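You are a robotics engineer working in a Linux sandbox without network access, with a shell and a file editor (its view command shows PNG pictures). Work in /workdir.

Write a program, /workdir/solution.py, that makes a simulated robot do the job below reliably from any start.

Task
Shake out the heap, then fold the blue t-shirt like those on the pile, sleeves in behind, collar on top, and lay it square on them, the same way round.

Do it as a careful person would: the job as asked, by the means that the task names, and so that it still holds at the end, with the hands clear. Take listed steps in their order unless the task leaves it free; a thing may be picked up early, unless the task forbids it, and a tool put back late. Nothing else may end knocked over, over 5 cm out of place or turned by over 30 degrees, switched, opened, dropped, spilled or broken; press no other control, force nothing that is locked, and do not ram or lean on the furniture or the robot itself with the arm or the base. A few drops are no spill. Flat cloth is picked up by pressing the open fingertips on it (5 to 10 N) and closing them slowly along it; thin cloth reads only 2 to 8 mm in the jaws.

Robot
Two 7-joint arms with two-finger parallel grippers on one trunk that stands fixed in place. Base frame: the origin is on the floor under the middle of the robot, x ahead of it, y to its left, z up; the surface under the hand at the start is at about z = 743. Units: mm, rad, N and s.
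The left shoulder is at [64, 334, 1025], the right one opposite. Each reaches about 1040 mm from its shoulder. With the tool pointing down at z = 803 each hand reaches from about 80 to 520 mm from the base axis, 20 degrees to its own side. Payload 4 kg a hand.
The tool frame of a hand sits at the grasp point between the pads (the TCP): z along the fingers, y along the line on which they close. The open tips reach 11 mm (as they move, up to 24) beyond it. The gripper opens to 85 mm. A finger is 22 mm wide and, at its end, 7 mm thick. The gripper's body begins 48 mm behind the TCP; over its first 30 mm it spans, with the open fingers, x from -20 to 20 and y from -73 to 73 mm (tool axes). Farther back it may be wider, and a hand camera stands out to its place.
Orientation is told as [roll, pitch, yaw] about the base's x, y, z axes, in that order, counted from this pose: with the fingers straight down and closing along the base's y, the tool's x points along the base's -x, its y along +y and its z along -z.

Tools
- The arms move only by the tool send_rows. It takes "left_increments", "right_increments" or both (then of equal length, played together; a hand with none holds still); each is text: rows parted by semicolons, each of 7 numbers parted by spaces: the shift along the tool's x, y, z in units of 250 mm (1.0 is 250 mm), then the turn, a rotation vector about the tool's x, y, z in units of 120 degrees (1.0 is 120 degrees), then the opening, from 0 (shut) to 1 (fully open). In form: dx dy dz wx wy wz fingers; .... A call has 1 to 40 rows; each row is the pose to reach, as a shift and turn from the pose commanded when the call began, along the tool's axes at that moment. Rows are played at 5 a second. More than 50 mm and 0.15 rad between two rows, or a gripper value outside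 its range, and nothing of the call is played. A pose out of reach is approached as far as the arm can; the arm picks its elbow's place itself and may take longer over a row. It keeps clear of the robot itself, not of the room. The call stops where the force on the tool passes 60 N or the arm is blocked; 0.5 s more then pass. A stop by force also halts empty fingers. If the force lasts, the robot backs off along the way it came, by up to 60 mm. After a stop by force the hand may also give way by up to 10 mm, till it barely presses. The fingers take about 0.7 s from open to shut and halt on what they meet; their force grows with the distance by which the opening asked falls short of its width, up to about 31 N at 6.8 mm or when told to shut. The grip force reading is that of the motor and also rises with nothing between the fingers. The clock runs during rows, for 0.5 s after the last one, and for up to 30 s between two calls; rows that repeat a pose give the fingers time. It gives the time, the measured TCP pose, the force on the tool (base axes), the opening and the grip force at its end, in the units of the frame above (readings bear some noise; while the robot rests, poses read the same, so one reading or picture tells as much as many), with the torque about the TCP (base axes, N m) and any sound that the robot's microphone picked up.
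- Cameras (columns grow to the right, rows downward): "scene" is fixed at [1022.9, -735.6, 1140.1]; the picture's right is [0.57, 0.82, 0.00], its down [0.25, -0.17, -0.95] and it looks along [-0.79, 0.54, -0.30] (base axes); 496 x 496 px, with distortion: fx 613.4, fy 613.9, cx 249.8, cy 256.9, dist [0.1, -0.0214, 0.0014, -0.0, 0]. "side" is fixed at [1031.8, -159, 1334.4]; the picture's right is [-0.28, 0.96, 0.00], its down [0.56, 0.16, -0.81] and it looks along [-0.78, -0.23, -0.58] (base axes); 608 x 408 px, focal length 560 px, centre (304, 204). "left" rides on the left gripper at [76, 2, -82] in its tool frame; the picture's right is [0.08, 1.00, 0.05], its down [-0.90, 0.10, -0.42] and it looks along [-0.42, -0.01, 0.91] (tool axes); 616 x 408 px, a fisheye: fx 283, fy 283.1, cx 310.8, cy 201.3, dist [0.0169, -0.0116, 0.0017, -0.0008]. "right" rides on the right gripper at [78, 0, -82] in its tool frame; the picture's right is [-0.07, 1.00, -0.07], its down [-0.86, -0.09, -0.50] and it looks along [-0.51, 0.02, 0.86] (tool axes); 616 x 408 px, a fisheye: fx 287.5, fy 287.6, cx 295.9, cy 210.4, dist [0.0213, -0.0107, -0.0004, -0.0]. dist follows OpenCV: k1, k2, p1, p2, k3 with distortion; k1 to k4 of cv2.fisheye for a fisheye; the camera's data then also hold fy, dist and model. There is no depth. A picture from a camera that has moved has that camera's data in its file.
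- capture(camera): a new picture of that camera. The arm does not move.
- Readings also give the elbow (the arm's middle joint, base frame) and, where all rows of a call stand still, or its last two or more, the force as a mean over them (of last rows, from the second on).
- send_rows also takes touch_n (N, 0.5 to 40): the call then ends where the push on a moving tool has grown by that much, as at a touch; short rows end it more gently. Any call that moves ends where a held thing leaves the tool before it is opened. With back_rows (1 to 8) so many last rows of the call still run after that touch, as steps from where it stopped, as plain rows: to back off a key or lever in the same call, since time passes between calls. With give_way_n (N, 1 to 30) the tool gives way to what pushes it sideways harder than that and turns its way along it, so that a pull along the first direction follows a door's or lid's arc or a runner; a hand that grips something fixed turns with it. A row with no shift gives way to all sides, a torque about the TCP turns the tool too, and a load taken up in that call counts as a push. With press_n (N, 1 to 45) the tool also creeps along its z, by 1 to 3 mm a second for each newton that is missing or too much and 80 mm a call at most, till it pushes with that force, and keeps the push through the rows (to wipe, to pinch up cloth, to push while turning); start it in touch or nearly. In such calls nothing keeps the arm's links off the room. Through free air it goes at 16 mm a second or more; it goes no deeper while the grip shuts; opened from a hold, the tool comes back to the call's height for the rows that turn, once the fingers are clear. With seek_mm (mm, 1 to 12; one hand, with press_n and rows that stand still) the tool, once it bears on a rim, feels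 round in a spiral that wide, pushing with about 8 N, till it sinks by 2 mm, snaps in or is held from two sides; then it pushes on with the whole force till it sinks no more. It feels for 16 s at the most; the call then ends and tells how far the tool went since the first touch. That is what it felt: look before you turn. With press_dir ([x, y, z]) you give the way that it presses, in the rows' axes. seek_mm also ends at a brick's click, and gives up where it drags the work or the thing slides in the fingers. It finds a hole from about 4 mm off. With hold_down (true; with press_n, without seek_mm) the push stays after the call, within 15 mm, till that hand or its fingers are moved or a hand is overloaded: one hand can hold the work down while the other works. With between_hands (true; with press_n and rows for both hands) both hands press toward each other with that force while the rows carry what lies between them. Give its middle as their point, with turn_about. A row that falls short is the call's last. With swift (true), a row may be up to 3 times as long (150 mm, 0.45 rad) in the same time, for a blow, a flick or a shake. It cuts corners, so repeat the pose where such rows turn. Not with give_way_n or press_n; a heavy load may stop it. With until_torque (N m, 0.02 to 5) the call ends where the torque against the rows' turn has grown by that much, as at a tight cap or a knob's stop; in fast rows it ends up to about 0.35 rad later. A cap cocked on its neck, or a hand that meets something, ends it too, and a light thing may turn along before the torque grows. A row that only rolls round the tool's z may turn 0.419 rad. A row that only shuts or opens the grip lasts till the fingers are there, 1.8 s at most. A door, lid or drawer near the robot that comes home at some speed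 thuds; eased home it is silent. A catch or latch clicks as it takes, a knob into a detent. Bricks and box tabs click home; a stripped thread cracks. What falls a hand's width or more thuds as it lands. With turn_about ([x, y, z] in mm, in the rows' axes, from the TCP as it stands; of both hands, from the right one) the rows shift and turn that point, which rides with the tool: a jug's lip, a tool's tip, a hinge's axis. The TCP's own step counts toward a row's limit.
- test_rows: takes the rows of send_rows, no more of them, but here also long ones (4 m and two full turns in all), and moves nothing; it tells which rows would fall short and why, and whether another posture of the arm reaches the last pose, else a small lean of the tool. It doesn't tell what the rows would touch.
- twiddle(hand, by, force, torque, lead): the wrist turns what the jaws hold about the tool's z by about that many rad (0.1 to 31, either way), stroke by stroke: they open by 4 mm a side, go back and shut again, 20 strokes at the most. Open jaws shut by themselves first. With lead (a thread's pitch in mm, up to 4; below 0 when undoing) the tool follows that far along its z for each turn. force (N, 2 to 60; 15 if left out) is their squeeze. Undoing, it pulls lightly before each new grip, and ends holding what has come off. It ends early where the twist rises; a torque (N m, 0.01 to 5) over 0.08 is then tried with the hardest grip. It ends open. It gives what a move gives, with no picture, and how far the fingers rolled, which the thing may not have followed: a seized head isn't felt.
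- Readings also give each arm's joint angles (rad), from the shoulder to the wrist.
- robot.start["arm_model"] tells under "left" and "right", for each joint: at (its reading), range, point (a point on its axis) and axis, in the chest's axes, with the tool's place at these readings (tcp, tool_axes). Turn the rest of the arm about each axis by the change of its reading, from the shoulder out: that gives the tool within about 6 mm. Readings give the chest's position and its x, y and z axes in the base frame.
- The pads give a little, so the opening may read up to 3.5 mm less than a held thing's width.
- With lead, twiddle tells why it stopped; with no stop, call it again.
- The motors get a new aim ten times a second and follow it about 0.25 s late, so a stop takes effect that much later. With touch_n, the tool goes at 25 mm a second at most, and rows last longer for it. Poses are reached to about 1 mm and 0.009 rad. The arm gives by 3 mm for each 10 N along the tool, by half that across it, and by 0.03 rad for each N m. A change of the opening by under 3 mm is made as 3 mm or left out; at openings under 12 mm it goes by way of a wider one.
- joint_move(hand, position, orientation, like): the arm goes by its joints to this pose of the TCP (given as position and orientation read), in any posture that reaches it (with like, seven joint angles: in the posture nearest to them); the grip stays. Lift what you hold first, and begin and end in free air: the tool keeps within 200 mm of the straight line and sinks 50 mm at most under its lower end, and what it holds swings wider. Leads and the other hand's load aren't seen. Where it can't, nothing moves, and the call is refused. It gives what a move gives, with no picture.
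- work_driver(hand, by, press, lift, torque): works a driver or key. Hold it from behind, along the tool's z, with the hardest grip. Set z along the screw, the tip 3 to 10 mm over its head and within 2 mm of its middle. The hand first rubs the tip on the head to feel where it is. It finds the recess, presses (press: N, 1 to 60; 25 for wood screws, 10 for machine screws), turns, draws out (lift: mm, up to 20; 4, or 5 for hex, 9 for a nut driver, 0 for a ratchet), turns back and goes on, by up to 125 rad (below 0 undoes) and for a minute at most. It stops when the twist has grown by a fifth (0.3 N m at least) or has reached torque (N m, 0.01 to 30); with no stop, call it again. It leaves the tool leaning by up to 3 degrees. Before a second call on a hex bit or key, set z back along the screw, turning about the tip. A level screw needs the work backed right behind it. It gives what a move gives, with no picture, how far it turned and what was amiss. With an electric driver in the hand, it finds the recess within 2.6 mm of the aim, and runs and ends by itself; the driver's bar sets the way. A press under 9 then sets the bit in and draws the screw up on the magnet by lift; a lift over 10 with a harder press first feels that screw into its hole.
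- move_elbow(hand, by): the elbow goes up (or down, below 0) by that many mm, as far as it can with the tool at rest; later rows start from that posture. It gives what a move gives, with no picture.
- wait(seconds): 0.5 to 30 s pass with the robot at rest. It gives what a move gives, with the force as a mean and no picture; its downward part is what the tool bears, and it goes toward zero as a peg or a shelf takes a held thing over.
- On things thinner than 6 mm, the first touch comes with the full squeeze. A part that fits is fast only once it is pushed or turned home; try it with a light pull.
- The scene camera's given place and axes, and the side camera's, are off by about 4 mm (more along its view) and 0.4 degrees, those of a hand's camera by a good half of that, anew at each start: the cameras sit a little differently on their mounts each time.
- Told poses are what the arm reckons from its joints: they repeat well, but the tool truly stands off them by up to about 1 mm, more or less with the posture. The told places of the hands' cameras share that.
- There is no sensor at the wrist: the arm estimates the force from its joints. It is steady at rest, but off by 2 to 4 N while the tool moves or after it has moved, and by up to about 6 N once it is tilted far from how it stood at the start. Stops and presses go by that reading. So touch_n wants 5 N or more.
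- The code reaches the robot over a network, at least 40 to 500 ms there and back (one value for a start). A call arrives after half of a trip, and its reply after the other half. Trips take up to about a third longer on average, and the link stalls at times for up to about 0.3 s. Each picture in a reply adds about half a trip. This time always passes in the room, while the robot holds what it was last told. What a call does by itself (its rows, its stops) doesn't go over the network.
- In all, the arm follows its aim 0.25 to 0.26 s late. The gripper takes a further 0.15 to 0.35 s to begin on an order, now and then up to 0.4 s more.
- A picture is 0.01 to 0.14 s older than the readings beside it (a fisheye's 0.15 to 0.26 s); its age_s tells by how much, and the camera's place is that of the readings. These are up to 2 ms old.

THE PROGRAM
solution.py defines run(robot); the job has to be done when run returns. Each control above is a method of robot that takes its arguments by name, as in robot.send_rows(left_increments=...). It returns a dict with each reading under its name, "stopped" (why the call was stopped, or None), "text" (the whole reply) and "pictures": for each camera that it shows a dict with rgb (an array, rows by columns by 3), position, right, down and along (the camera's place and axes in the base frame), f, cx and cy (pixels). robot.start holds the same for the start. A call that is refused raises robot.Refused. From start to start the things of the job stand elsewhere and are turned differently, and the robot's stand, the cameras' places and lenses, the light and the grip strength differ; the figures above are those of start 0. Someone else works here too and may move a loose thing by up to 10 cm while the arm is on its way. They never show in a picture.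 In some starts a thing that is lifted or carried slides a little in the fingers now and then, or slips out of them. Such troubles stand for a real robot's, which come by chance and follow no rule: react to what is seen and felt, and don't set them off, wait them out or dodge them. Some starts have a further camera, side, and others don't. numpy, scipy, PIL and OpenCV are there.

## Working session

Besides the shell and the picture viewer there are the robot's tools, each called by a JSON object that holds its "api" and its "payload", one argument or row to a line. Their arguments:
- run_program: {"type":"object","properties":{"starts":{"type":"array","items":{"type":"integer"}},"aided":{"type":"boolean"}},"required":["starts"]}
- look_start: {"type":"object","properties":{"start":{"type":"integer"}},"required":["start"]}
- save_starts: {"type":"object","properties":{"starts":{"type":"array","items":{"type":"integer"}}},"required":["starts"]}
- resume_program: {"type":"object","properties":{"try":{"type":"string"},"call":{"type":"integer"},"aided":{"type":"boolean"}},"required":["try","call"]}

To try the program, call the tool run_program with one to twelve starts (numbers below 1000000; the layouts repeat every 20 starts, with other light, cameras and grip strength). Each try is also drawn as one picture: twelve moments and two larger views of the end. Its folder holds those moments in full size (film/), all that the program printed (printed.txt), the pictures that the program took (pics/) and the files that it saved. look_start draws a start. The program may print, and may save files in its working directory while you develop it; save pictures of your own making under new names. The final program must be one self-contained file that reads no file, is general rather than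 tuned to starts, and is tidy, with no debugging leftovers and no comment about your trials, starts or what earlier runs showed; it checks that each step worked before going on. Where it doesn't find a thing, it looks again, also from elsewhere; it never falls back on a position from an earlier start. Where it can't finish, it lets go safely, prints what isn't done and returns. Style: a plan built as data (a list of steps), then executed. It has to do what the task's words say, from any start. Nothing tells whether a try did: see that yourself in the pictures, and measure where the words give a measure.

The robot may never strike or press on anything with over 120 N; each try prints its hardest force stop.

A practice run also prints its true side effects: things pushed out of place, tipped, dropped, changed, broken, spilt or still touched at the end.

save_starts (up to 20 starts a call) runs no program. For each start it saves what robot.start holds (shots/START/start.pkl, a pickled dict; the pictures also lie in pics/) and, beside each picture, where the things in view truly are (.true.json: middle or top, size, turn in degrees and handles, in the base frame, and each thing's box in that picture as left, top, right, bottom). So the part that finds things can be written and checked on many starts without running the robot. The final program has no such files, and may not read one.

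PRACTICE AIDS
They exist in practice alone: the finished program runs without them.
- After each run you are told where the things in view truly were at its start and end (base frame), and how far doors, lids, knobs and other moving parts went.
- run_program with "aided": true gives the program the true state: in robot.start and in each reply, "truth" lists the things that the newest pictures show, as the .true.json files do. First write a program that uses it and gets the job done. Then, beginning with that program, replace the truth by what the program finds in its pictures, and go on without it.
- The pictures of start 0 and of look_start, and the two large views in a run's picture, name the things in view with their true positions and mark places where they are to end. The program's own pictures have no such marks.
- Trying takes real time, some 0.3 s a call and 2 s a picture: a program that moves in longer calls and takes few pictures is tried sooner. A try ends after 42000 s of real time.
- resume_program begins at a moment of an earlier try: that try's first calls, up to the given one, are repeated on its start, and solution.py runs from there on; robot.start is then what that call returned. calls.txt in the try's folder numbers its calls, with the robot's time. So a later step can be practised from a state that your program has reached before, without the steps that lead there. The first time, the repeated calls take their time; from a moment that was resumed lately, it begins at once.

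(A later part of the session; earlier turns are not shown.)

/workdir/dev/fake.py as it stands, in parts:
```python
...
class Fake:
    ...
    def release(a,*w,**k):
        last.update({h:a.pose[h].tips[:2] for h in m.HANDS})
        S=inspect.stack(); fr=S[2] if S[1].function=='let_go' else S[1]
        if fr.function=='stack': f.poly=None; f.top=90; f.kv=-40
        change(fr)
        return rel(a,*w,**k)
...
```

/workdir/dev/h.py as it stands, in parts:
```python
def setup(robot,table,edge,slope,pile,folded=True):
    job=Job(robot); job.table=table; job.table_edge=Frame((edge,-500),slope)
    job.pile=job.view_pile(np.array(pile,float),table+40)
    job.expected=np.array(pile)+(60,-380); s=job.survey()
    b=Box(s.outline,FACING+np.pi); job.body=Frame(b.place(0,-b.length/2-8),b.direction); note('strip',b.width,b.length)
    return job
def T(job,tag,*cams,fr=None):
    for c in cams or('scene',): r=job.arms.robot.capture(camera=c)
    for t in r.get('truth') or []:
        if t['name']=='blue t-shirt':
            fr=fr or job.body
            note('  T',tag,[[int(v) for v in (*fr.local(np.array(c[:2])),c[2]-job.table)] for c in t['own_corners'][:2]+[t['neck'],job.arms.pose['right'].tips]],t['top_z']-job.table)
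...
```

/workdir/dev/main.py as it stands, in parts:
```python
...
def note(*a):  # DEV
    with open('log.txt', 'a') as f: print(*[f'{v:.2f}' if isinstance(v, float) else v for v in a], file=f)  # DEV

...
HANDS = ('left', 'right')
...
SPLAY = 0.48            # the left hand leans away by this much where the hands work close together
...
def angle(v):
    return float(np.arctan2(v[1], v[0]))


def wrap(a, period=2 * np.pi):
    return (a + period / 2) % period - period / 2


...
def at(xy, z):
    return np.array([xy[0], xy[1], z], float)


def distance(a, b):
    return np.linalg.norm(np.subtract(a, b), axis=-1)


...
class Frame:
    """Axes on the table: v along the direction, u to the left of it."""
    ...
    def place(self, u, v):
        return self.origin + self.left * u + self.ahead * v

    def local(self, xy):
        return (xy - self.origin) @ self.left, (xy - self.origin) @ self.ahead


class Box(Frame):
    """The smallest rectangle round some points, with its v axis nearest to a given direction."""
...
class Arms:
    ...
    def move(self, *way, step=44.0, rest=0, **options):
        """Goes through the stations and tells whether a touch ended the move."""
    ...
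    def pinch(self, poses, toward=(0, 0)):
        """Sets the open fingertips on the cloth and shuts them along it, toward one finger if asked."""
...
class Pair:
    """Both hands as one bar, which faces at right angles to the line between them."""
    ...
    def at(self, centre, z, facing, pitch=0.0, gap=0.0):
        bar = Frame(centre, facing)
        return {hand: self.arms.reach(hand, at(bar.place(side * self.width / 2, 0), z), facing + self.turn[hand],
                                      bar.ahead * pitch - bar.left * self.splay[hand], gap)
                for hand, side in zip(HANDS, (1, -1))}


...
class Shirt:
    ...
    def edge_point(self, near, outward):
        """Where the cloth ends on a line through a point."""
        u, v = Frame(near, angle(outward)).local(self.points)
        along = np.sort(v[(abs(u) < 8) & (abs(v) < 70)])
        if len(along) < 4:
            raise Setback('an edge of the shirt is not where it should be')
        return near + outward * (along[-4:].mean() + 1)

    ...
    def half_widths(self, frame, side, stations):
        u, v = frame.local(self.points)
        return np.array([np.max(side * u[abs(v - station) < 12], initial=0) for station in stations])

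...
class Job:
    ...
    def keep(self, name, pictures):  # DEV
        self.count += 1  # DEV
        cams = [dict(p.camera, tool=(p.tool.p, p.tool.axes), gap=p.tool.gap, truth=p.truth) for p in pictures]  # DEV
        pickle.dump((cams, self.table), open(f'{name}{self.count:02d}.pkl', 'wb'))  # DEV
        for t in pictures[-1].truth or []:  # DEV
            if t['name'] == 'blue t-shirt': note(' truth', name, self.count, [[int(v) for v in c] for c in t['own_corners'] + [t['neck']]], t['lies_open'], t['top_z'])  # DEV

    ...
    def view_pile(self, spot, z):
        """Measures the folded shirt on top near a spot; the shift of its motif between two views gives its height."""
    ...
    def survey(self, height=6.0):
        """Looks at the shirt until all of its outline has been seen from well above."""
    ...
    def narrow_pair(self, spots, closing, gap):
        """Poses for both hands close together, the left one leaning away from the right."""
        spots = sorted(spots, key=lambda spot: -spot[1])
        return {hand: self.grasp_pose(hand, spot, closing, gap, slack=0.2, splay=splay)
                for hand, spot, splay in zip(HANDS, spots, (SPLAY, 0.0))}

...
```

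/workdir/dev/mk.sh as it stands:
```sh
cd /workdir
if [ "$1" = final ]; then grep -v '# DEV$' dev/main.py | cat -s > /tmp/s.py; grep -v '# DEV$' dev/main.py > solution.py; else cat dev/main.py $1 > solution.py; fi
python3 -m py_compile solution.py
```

```bash
cd /workdir; cat dev/t4.py; cat dev/mont.py; cat dev/fake.py | head -80
```

```text
import sys,pickle; sys.path.insert(0,'/workdir/dev')
import base
from base import *
from mont import mont
X0,Y0=base.MAP_X,base.MAP_Y
def fine(f,r=270):
    cams,table=pickle.load(open(f,'rb'))[:2]
    t=[t for t in cams[-1]['truth'] if t['name']=='blue t-shirt'][0]
    C=np.array(t['corners'])[:,:2]; cx,cy=(C.min(0)+C.max(0))/2
    base.MAP_X,base.MAP_Y=np.meshgrid(np.arange(cx+r,cx-r,-1.),np.arange(cy+r,cy-r,-1.),indexing='ij')
    fl=[flatten(c,table+6) for c in cams]
    k=np.argmax([s*st for _,s,st in fl],0)
    im=np.choose(k[...,None],[f[0] for f in fl])
    im=np.clip(im*(150/np.percentile(im[...,1],60)),0,255).astype('u1')[...,::-1].copy()
    for nm,c in zip('HhsSN',t['own_corners']+[t['neck']]):
        q=(int(cy+r-c[1]),int(cx+r-c[0])); cv2.circle(im,q,2,(0,0,255),-1); cv2.putText(im,nm,q,0,0.7,(0,0,255),2)
    cv2.putText(im,f[5:-4].replace('start',''),(3,16),0,0.6,(0,0,200),1)
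    return im
if __name__=='__main__':
    w=int(sys.argv[2]); mont([fine(f) for f in sys.argv[3:]],'/workdir/dev/o.png',int(sys.argv[1]),w,w)
import sys, cv2, numpy as np, glob, os
def mont(files, out, cols=3, w=616, h=408):
    ims=[]
    for f in files:
        im=cv2.imread(f) if isinstance(f,str) else f
        s=min(w/im.shape[1],h/im.shape[0]); im=cv2.resize(im,None,fx=s,fy=s,interpolation=cv2.INTER_AREA if s<1 else cv2.INTER_CUBIC)[:h,:w]
        c=np.zeros((h,w,3),np.uint8); c[:im.shape[0],:im.shape[1]]=im
        if isinstance(f,str): cv2.putText(c,os.path.basename(f)[:-4],(3,14),0,0.5,(0,0,255),1)
        ims.append(c)
    while len(ims)%cols: ims.append(ims[0]*0)
    cv2.imwrite(out,np.vstack([np.hstack(ims[i:i+cols]) for i in range(0,len(ims),cols)]))
if __name__=='__main__':
    cols,w,h=map(int,sys.argv[1:4]); mont(sys.argv[4:],'dev/o.png',cols,w,h)
"""Kinematic stand-in with drawn pictures and a scripted cloth: catches crashes and unreachable poses."""
import pickle, json, numpy as np, sys, os, importlib.util, inspect, cv2
from scipy.spatial.transform import Rotation as Rot
sp=importlib.util.spec_from_file_location('sol','/workdir/solution.py'); m=importlib.util.module_from_spec(sp); sp.loader.exec_module(m)
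D=np.diag([-1.,1,-1])
class Fake:
    class Refused(Exception): pass
    def __init__(s,n=0):
        s.start=pickle.load(open(f'/workdir/shots/{n}/start.pkl','rb')); s.n=n
        T={t['name']:t for t in json.load(open(f'/workdir/shots/{n}/pics/000_left.true.json'))['things'][::-1]}
        s.cur=dict(s.start); s.table=T['pile board']['foot_top_z'][0]
        s.pile=m.Frame(T['pile board']['centre'][:2],np.radians(T['pile board']['yaw']+90))
        s.edge=[(290,0),(277,0),(320,.05),(345,.11),(280,0),(320,.02),(260,-.08),(370,.11),(240,-.1),(300,.04),(255,-.09),(295,-.05),(360,.11),(250,-.12),(335,.03),(365,.12),(385,.13),(350,.11),(310,.05),(310,0)][n]
        s.poly=np.array([(-80,-90),(90,-70),(70,90),(-70,70)])+s.pile.origin+(0,-330); s.motif=None; s.top=49; s.kv=-5
        c=s.start['pictures']['right']; p,R=s.tool('right'); s.mount={k:R.T@(np.array(c[k])-(p if k=='position' else 0)) for k in('position','right','down','along')}
        v,u=np.indices(c['rgb'].shape[:2]); x,y=(u-c['cx'])/c['f'],(v-c['cy'])/c['fy']; r=np.hypot(x,y)+1e-9; th=r
        for _ in range(5): th=r/np.polyval([*c['dist'][::-1],1],th**2)
        s.rays=np.dstack([x/r*np.sin(th),y/r*np.sin(th),np.cos(th)])
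    def tool(s,h): return np.array(s.cur[h+'_position']),Rot.from_euler('xyz',s.cur[h+'_orientation']).as_matrix()@D
    def move_elbow(s,**kw): return s.cur
    def test_rows(s,**kw): return {'text':'every row is in reach'}
    def send_rows(s,swift=False,touch_n=None,**kw):
        s.cur=dict(s.cur); s.cur['stopped']=None; lens=set()
        for h in ('left','right'):
            t=kw.get(h+'_increments')
            if not t: continue
            rows=np.array([[float(v) for v in r.split()] for r in t.split(';')]); assert len(rows)<=40; lens.add(len(rows)); assert 0<=rows[:,6].min() and rows[:,6].max()<=1
            p,R=p0,R0=s.tool(h)
            for r in rows:
                q=p0+R0@r[:3]*250; Q=R0@Rot.from_rotvec(r[3:6]*np.radians(120)).as_matrix()
                k=3 if swift else 1
                assert np.linalg.norm(q-p)<=50*k and Rot.from_matrix(R.T@Q).magnitude()<=0.15*k,(h,np.linalg.norm(q-p),Rot.from_matrix(R.T@Q).magnitude())
                p,R=q,Q
                if touch_n and (p[2]<s.table+24 or p[2]>1000 and np.linalg.norm(p-p0)>25):
                    s.cur['stopped']='the force on the tool changed by as much as was asked'; p[2]=max(p[2],s.table+24); break
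            s.cur[h+'_position']=list(p); s.cur[h+'_orientation']=list(Rot.from_matrix(R@D).as_euler('xyz')); s.cur[h+'_gripper_width']=round(max(4,r[6]*85),1)
        assert len(lens)==1
        s.cur['clock']+=len(rows)*.2+.7
        return s.cur
    def capture(s,camera):
        if camera!='right': return s.cur
        c=dict(s.start['pictures']['right']); p,R=s.tool('right')
        for k,v in s.mount.items(): c[k]=R@v+(p if k=='position' else 0)
        d=s.rays@np.array([c['right'],c['down'],c['along']]); e=c['position']
        on=lambda z: e[:2]+d[...,:2]*((z-e[2])/np.minimum(d[...,2],-1e-3))[...,None]
        im=np.zeros(d.shape,'u1')+np.array((150,145,130),'u1'); P=on(s.table); im[P[...,0]<s.edge[0]+(-500-P[...,1])*s.edge[1]]=220
        def rect(f,z,w,l,col,v0=0): u,v=f.local(on(s.table+z)); im[(abs(u)<w/2)&(abs(v-v0)<l/2)]=col
        rect(s.pile,8,230,280,(170,120,80))
        if s.poly is not None:
            g=cv2.fillPoly(np.zeros(m.MAP_X.shape,'u1'),[np.column_stack(m.to_cell(s.poly)[::-1])],1); im[g[m.to_cell(on(s.table+6))]>0]=(50,100,170)
            if s.motif is not None: rect(m.Frame(s.motif,0),6,50,50,(240,120,40))
        rect(s.pile,s.top,178,212,(50,100,170)); rect(s.pile,s.top,50,50,(240,120,40),s.kv); rect(s.pile,s.top,6,40,(200,200,220),s.kv-70)
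        return dict(s.cur,pictures={'right':dict(c,rgb=im)})
def play(n):
    f=Fake(n); real=m.Job.survey; rel=m.Arms.release; st=m.Job.nudge; last={}
    def release(a,*w,**k):
        last.update({h:a.pose[h].tips[:2] for h in m.HANDS})
        S=inspect.stack(); fr=S[2] if S[1].function=='let_go' else S[1]
        if fr.function=='stack': f.poly=None; f.top=90; f.kv=-40
        change(fr)
        return rel(a,*w,**k)
    def stroke(j,a,b): f.kv+=22; st(j,a,b)
    def change(fr):
        L=fr.frame.f_locals; j=L['self']
        if fr.function=='trail': t=m.Frame(last['right'],m.FACING); f.poly=np.array([t.place(*q) for q in((-20,0),(150,70),(370,70),(400,-60),(150,-70))]); f.motif=None
        if fr.function=='lay_out':
            t=m.Frame(last['left'],m.FACING); hold=L['hold'] or (m.HOLDS[int(os.environ.get('H',[1,4,3,7,5,9,1][n%7]))] if last.get('n') else None); last['n']=1
            if hold:
                u,v=m.Frame(hold[0],m.angle(np.subtract(*hold[:2]))-np.pi/2).local(np.vstack([m.PATTERN,m.MOTIF])); k_=np.sign(v.mean())
                W=np.array([t.place(x+(0 if hold[0][1]==399 else 15),y*k_-22) for x,y in zip(u,v)]); f.poly=W[:-1]; f.motif=W[-1] if k_>0 else None
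            else: f.poly=np.array([t.place(*q) for q in((15,-15),(-130,270),(-330,140),(-440,-10))])
        if fr.function in('fold_over','fold_hem'):
            u,v=j.body.local(m.resample(f.poly,10))
            if fr.function=='fold_hem': v=np.maximum(v,192)
            else: k_=np.sign(L['outward']@j.body.left); u=k_*np.minimum(k_*u,np.where((v<60)&(L['height']==25),125,90))
            f.poly=np.array([j.body.place(*q) for q in zip(u,v)])
    m.Arms.release=release; m.Job.nudge=stroke
    m.run(f); m.Job.survey=real; m.Arms.release=rel; m.Job.nudge=st
if __name__=='__main__':
    for n in map(int,sys.argv[1:]):
```

```bash
cd /workdir; R=runs/023_start; sed -i 's/def fine(f,r=270)/import os\ndef fine(f,r=int(os.environ.get("R",270)))/' dev/t4.py; R=runs/023_start; F="${R}81/map21.pkl ${R}84/map17.pkl ${R}85/map20.pkl ${R}88/map19.pkl ${R}89/map16.pkl ${R}92/map17.pkl ${R}96/map16.pkl ${R}97/map16.pkl ${R}98/map15.pkl"; R=170 python3 dev/t4.py 3 400 $F; cp dev/o.png dev/o1.png;  F="${R}81/map20.pkl ${R}84/map16.pkl ${R}85/map19.pkl ${R}88/map18.pkl ${R}89/map15.pkl ${R}92/map16.pkl ${R}96/map15.pkl ${R}97/map15.pkl ${R}98/map14.pkl"; R=260 python3 dev/t4.py 3 430 $F
```

```text
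(no output)
```

View /workdir/dev/o.png

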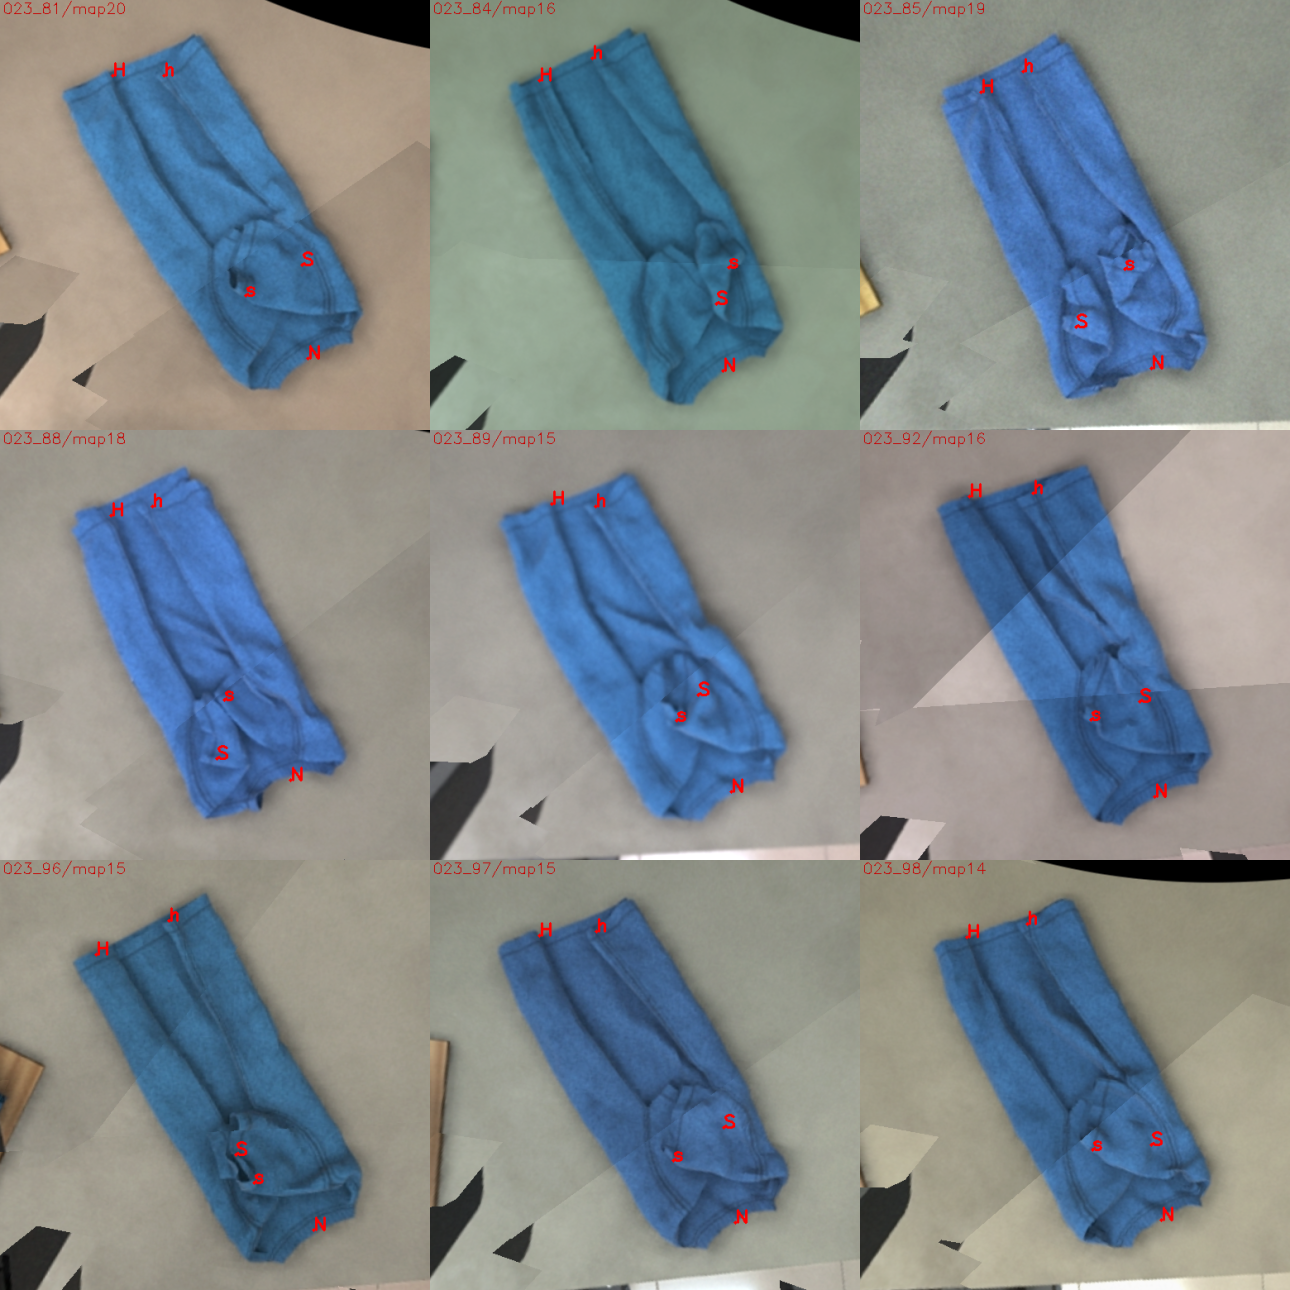

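View /workdir/dev/o1.png

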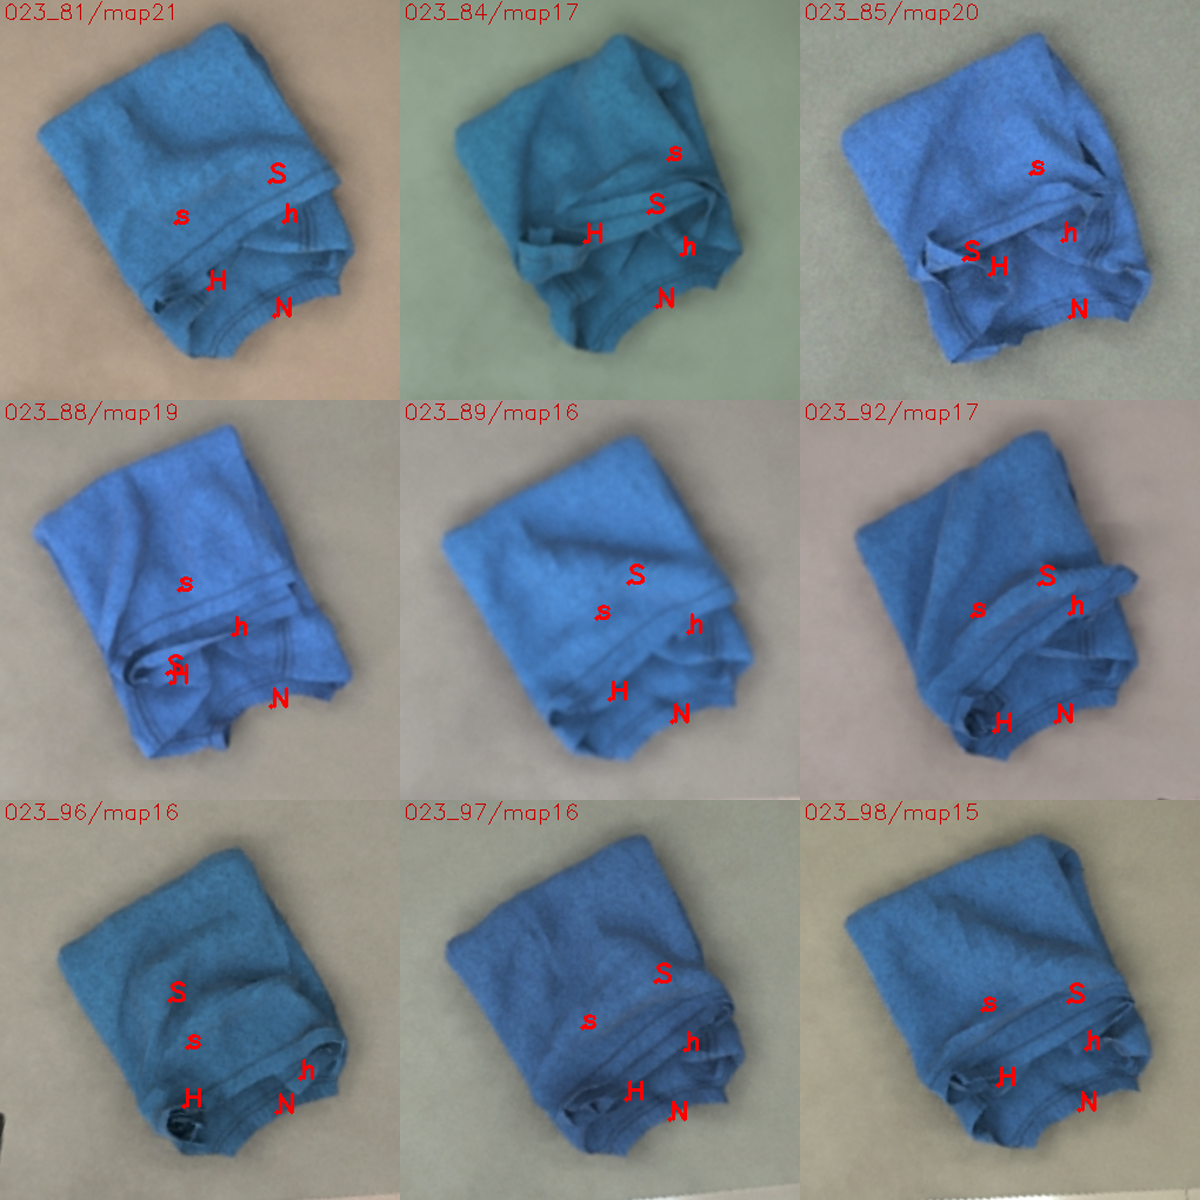

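```bash
cd /workdir; cat > dev/x3.py <<'E'
def run(robot):
    self=job=setup(robot,743.0,290,0,(521,-49)); arms,body,shirt=job.arms,job.body,job.shirt
    box, top = self.pile.box, self.pile.top
    T(job,'strip','side')
    left, right = (shirt.half_widths(body, side, (300, 375)) for side in (1, -1)); mid=(left-right).mean()/2
    spots=[shirt.edge_point(body.place(mid+side*69,410),body.ahead)-body.ahead*14 for side in (1,-1)]
    note([body.local(s) for s in spots])
    arms.pinch(self.narrow_pair(spots, body.ahead, 40.0), toward=-body.ahead)
    pair = Pair(arms, SPLAY); hang=body.local(pair.centre)[1]-8
    note('hang',hang,pair.width)
    def station(v, height, pitch=0.0, gap=0.0):
        return pair.at(box.place(0, v), top + height, box.direction, pitch, gap)
    arms.move(pair.at(pair.centre - body.ahead * 50, self.table + 90, pair.facing),
              pair.at(pair.centre - body.ahead * 300, self.table + hang-20, pair.facing),
              pair.at(pair.centre - body.ahead * 300, self.table + hang + 90, pair.facing), step=30)
    T(job,'lifted','side','scene')
    arms.move(station(95, hang + 35), step=30, rest=3)
    T(job,'over','side','scene',fr=box)
    arms.move(station(70, hang), station(-105, hang-150), step=20)
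    T(job,'half','side','scene',fr=box)
    arms.move(station(-60, 190), station(62, 30, -0.6), step=20)
    T(job,'laid','side',fr=box)
    arms.release(station(62, 28, -0.6, 24),rest=2)
    arms.move(station(105, 30, -0.6, 24), station(120, 130, -0.3, 24), step=25)
    self.view_pile(box.origin, self.pile.top + 40); self.keep('top', self.last_views); T(job,'end','scene','side',fr=box)
E
cat dev/h.py dev/x3.py > /tmp/e.py; sh dev/mk.sh /tmp/e.py
```

```text
(no output)
```

{"api": "resume_program", "payload": {
  "try": "019_start60",
  "call": 165,
  "aided": true
}}

```text
start 60: the program ran to its end; ended at 357 s after 36 calls; force stops 0; side effects: none; picture: runs/024_start60/film.png
truly, at the start (base frame, mm): blue t-shirt middle [583.0, -372.0, 770.0], its own corners (two of the hem, then the upper outer ends) [[632.0, -416.0, 744.0], [644.0, -325.0, 744.0], [629.0, -288.0, 744.0], [587.0, -466.0, 744.0]], the middle of its top edge [503.0, -310.0, 744.0], 20% lying open; folded blue t-shirt middle [521.0, -49.0, 782.0], turned -111.0 degrees; folded blue t-shirt middle [527.0, -47.0, 761.0], turned -113.0 degrees; pile board middle [525.0, -48.0, 747.0], turned -112.0 degrees
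truly, at the end (base frame, mm): blue t-shirt middle [522.0, -36.0, 804.0], its own corners (two of the hem, then the upper outer ends) [[664.0, 39.0, 745.0], [599.0, -101.0, 805.0], [568.0, -38.0, 803.0], [505.0, -51.0, 818.0]], the middle of its top edge [613.0, -66.0, 807.0], 30% lying open; folded blue t-shirt middle [521.0, -49.0, 782.0], turned -111.0 degrees; folded blue t-shirt middle [527.0, -47.0, 761.0], turned -113.0 degrees; pile board middle [525.0, -48.0, 747.0], turned -112.0 degrees
```

```bash
cd /workdir; grep -v '^  [0-9]' runs/024_start60/log.txt | cut -c1-200; ls runs/024_start60/pics | grep png | tr '\n' ' '; python3 dev/mont.py 3 608 408 $(ls runs/024_start60/pics/*_s*.png) $(ls runs/024_start60/pics/*_right.png | tail -2 | head -1)
```

```text
untwist right [0.079, 0.241, -0.595, 1.557, 0.194, 1.037, -0.148] None
pile [520.6 -47.8] -19.28 177.35 217.53 779.88 [  3.6 -20.8]
 truth map 1 [[732, -245, 753], [765, -345, 764], [458, -468, 774], [512, -485, 766], [408, -531, 750]] 0.54 786.00
strip 194.98 438.80
  T strip [[-59, 9, 10], [41, 38, 21], [-6, 437, 7], [-86, 107, 330]] 43.00
[(np.float64(70.43339989312685), np.float64(420.26853482540645)), (np.float64(-67.56660010687324), np.float64(419.57353997359496))]
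  elbows 0.42 -0.02 None
hang 391.92 138.00
  T lifted [[-21, 10, 98], [46, 49, 124], [-6, 109, 497], [70, 100, 481]] 505.00
  T over [[66, 173, 74], [4, 144, 103], [9, 88, 481], [-69, 94, 463]] 486.00
  T half [[129, 106, 2], [-26, 92, 68], [9, -113, 294], [-69, -105, 278]] 298.00
  T laid [[129, 106, 2], [-23, 91, 64], [9, 69, 88], [-69, 61, 66]] 94.00
pile [526.5 -36.6] -18.89 199.33 196.43 830.68 [ -9.  -15.4]
 truth top 2 [[664, 39, 745], [599, -101, 805], [568, -38, 803], [505, -51, 818], [613, -66, 807]] 0.30 837.00
  T end [[129, 106, 2], [-24, 91, 62], [13, 93, 64], [-173, 19, 330]] 94.00
199_right.png 202_right.png 204_right.png 206_right.png 208_right.png 211_right.png 212_side.png 220_side.png 221_scene.png 223_side.png 224_scene.png 226_side.png 227_scene.png 229_side.png 233_right.png 235_right.png 236_scene.png 237_side.png 
```

View /workdir/dev/o.png

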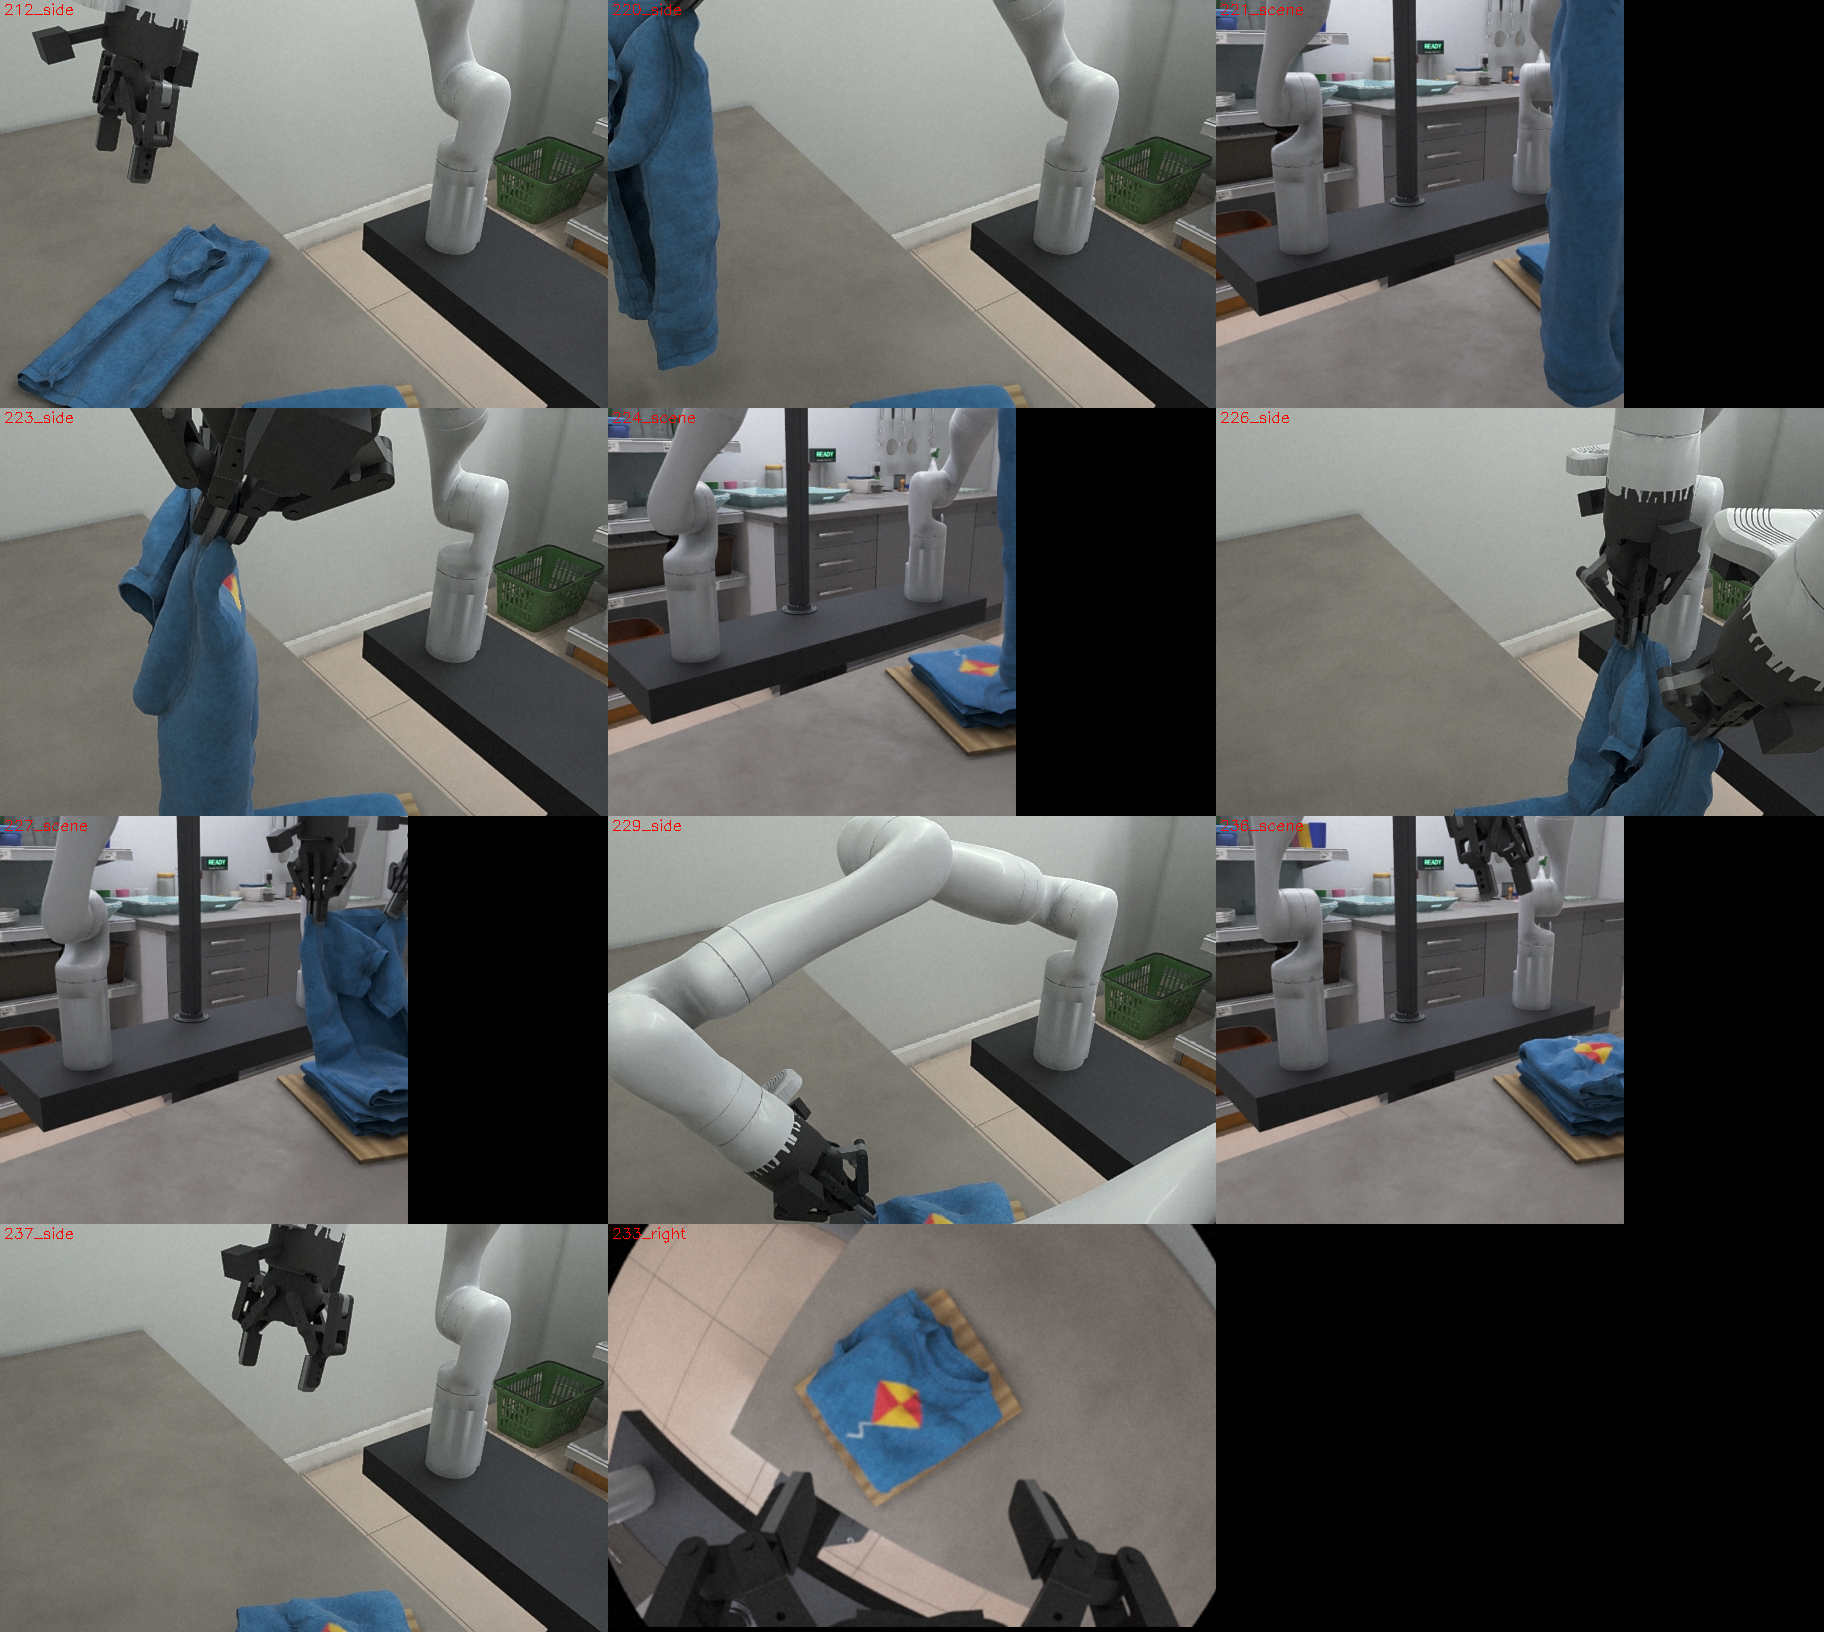

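```bash
cd /workdir; cat > dev/x4.py <<'E'
def run(robot):
    self=job=setup(robot,743.0,290,0,(521,-49)); arms,body,shirt=job.arms,job.body,job.shirt
    box, top = self.pile.box, self.pile.top
    left, right = (shirt.half_widths(body, side, (50, 300, 375)) for side in (1, -1)); mids=(left-right)/2; mid=mids[1:].mean()
    spots=[shirt.edge_point(body.place(mid+side*69,410),body.ahead)-body.ahead*13 for side in (1,-1)]
    hem=np.mean([shirt.edge_point(body.place(mids[0]+side*60,10),-body.ahead) for side in (1,-1)],axis=0)
    pk=Frame(hem,angle(-body.ahead))
    arms.pinch(self.narrow_pair(spots, body.ahead, 38.0), toward=-body.ahead)
    pair = Pair(arms, SPLAY)
    start,end,facing=pair.centre,pk.place(0,14),pk.direction
    arms.move(*(pair.at(start + (end - start) * (1 - np.cos(np.pi * t)) / 2,
                            self.table + 0.33 * distance(start, end) * np.sin(np.pi * t) + 25 * t,
                            pair.facing + wrap(facing - pair.facing) * t,-0.3*t) for t in np.linspace(0.1, 1, 10)))
    note('leans',[arms.pose[h].lean for h in HANDS])
    arms.release(pair.at(end, self.table + 22, facing,-0.3, gap=24),rest=2)
    arms.move(pair.at(pk.place(0,60), self.table + 18, facing,-0.3, gap=24), pair.at(pk.place(0,65), self.table + 100, facing,-0.3, gap=24),step=25)
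    self.expected=pk.place(0,-80)
    s=self.survey(height=14); packet = Box(s.outline, pk.direction)
    note('packet', np.array(pk.local(packet.origin)), np.degrees(wrap(packet.direction - pk.direction)), packet.width, packet.length)
    T(job,'book','side','scene',fr=pk)
    G=56; u0=pk.local(packet.origin)[0]
    poses=self.narrow_pair([pk.place(u0+side*68,-38+G/2) for side in (1,-1)],pk.ahead,G)
    arms.pinch(poses,toward=-pk.ahead)
    T(job,'pinched','side','right',fr=pk)
    pair = Pair(arms, SPLAY)
    end=packet.local(pair.centre)[1]; hang=end+packet.length/2
    note('hang',hang,end)
    def station(v, height, pitch=0.0, gap=0.0):
        return pair.at(box.place(0, v), top + height, box.direction, pitch, gap)
    arms.move(pair.at(pair.centre - pk.ahead * 30, self.table + 90, pair.facing),
              pair.at(pair.centre - pk.ahead * 120, self.table + hang + 110, pair.facing), step=30)
    T(job,'lifted','side','scene',fr=pk)
    arms.move(station(end-hang, hang + 55,0.3), step=30, rest=3)
    arms.move(station(end-hang+5, hang +10,0.3), station(end, 45, 0.6), station(end, 22, 0.5), step=20)
    T(job,'laid','right','scene',fr=box)
    arms.move(station(end, 15, 0.0),step=20)
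    arms.release(*[station(end+g/2, 15, 0, g) for g in (10,20,30,40,50,60,70,70,70)])
    T(job,'opened','right','scene',fr=box)
    arms.move(station(end + 35, 130, 0, 70), step=25)
    self.view_pile(box.origin, self.pile.top + 40); self.keep('top', self.last_views); T(job,'end','scene','side',fr=box)
E
cat dev/h.py dev/x4.py > /tmp/e.py; sh dev/mk.sh /tmp/e.py
```

```text
(no output)
```

{"api": "resume_program", "payload": {
  "try": "019_start60",
  "call": 165,
  "aided": true
}}

```text
start 60: the program crashed; ended at 329 s after 17 calls; force stops 0; side effects: none; picture: runs/025_start60/film.png
truly, at the start (base frame, mm): blue t-shirt middle [583.0, -372.0, 770.0], its own corners (two of the hem, then the upper outer ends) [[632.0, -416.0, 744.0], [644.0, -325.0, 744.0], [629.0, -288.0, 744.0], [587.0, -466.0, 744.0]], the middle of its top edge [503.0, -310.0, 744.0], 20% lying open; folded blue t-shirt middle [521.0, -49.0, 782.0], turned -111.0 degrees; folded blue t-shirt middle [527.0, -47.0, 761.0], turned -113.0 degrees; pile board middle [525.0, -48.0, 747.0], turned -112.0 degrees
truly, at the end (base frame, mm): blue t-shirt middle [572.0, -424.0, 752.0], its own corners (two of the hem, then the upper outer ends) [[732.0, -245.0, 753.0], [764.0, -344.0, 763.0], [463.0, -461.0, 772.0], [515.0, -482.0, 766.0]], the middle of its top edge [413.0, -524.0, 750.0], 53% lying open; folded blue t-shirt middle [521.0, -49.0, 782.0], turned -111.0 degrees; folded blue t-shirt middle [527.0, -47.0, 761.0], turned -113.0 degrees; pile board middle [525.0, -48.0, 747.0], turned -112.0 degrees
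Traceback (most recent call last):
  File "solution.py", line 1149, in run
    arms.pinch(self.narrow_pair(spots, body.ahead, 38.0), toward=-body.ahead)
    ~~~~~~~~~~^^^^^^^^^^^^^^^^^^^^^^^^^^^^^^^^^^^^^^^^^^^^^^^^^^^^^^^^^^^^^^^
  File "solution.py", line 316, in pinch
    raise Slip('the fingers missed the cloth')
<run_path>.Slip: the fingers missed the cloth
```

```bash
cd /workdir; d=$(ls -d runs/025*); grep -v '^  [0-9]' $d/log.txt | cut -c1-200; tail -22 $d/log.txt | grep '^  [0-9]' | cut -c1-200; ls $d/pics | grep png | tr '\n' ' '; python3 dev/mont.py 4 456 306 $(ls $d/pics/*.png | tail -n +7)
```

```text
untwist right [0.094, 0.243, -0.576, 1.55, 0.187, 1.044, -0.148] None
pile [521.  -46.9] -19.96 177.30 216.28 780.63 [  2.4 -20.3]
 truth map 1 [[732, -245, 753], [765, -345, 764], [458, -468, 774], [512, -485, 766], [408, -531, 750]] 0.54 786.00
strip 194.60 439.10
  elbows 0.42 -0.02 None
  301 R1 l[465, 293, 1043] e1 F-0.6 w82.7 J0.8,1.4,0.2 r[487, -70, 1073] e0 F0.2 w85.0 J1.5,1.2,0.6 
  308 R6 l[465, 293, 1043] e1 F-0.3 w82.7 J0.8,1.4,0.2 r[482, -220, 1073] e0 F-0.4 w85.0 J-0.4,1.0,-0.0 
  311 R8 l[465, 293, 1043] e1 F-0.1 w82.7 J0.8,1.4,0.2 r[542, -422, 1073] e1 F-0.3 w85.0 J-0.2,1.0,-0.0 
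  313 R10 l[465, 293, 1043] e0 F-0.4 w82.7 J0.8,1.4,0.2 r[440, -507, 1073] e1 F-1.3 w85.0 J-0.1,1.0,0.0 
  315 R12 l[465, 293, 1043] e0 F-0.6 w82.7 J0.8,1.4,0.2 r[635, -278, 1073] e1 F-0.7 w85.0 J-0.4,1.1,-0.1 
  320 R15 l[387, -471, 812] e5 F-0.5 w37.4 J0.4,1.0,-0.0 r[465, -585, 812] e2 F-0.3 w37.8 J-0.0,0.8,-0.4 
  323 R20 l[387, -471, 777] e6 F-0.1 w37.4 J0.4,0.9,-0.0 r[465, -585, 777] e2 F-0.9 w37.8 J-0.0,0.7,-0.4 
  326 R48 l[403, -460, 742] e5 F4.6 w0.0 J0.4,0.8,0.1 r[481, -574, 742] e6 F10.5 w5.9 J-0.0,0.7,-0.4 
  329 R72 l[387, -471, 812] e2 F0.2 w37.8 J0.4,1.0,-0.0 r[465, -585, 812] e1 F-1.7 w37.8 J-0.0,0.8,-0.4 
200_right.png 203_right.png 205_right.png 207_right.png 209_right.png 212_right.png Traceback (most recent call last):
  File "/workdir/dev/mont.py", line 13, in <module>
    cols,w,h=map(int,sys.argv[1:4]); mont(sys.argv[4:],'dev/o.png',cols,w,h)
                                     ~~~~^^^^^^^^^^^^^^^^^^^^^^^^^^^^^^^^^^^
  File "/workdir/dev/mont.py", line 11, in mont
    cv2.imwrite(out,np.vstack([np.hstack(ims[i:i+cols]) for i in range(0,len(ims),cols)]))
                    ~~~~~~~~~^^^^^^^^^^^^^^^^^^^^^^^^^^^^^^^^^^^^^^^^^^^^^^^^^^^^^^^^^^^^
    return _nx.concatenate(arrs, 0, dtype=dtype, casting=casting)
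           ~~~~~~~~~~~~~~~^^^^^^^^^^^^^^^^^^^^^^^^^^^^^^^^^^^^^^^
ValueError: need at least one array to concatenate
```

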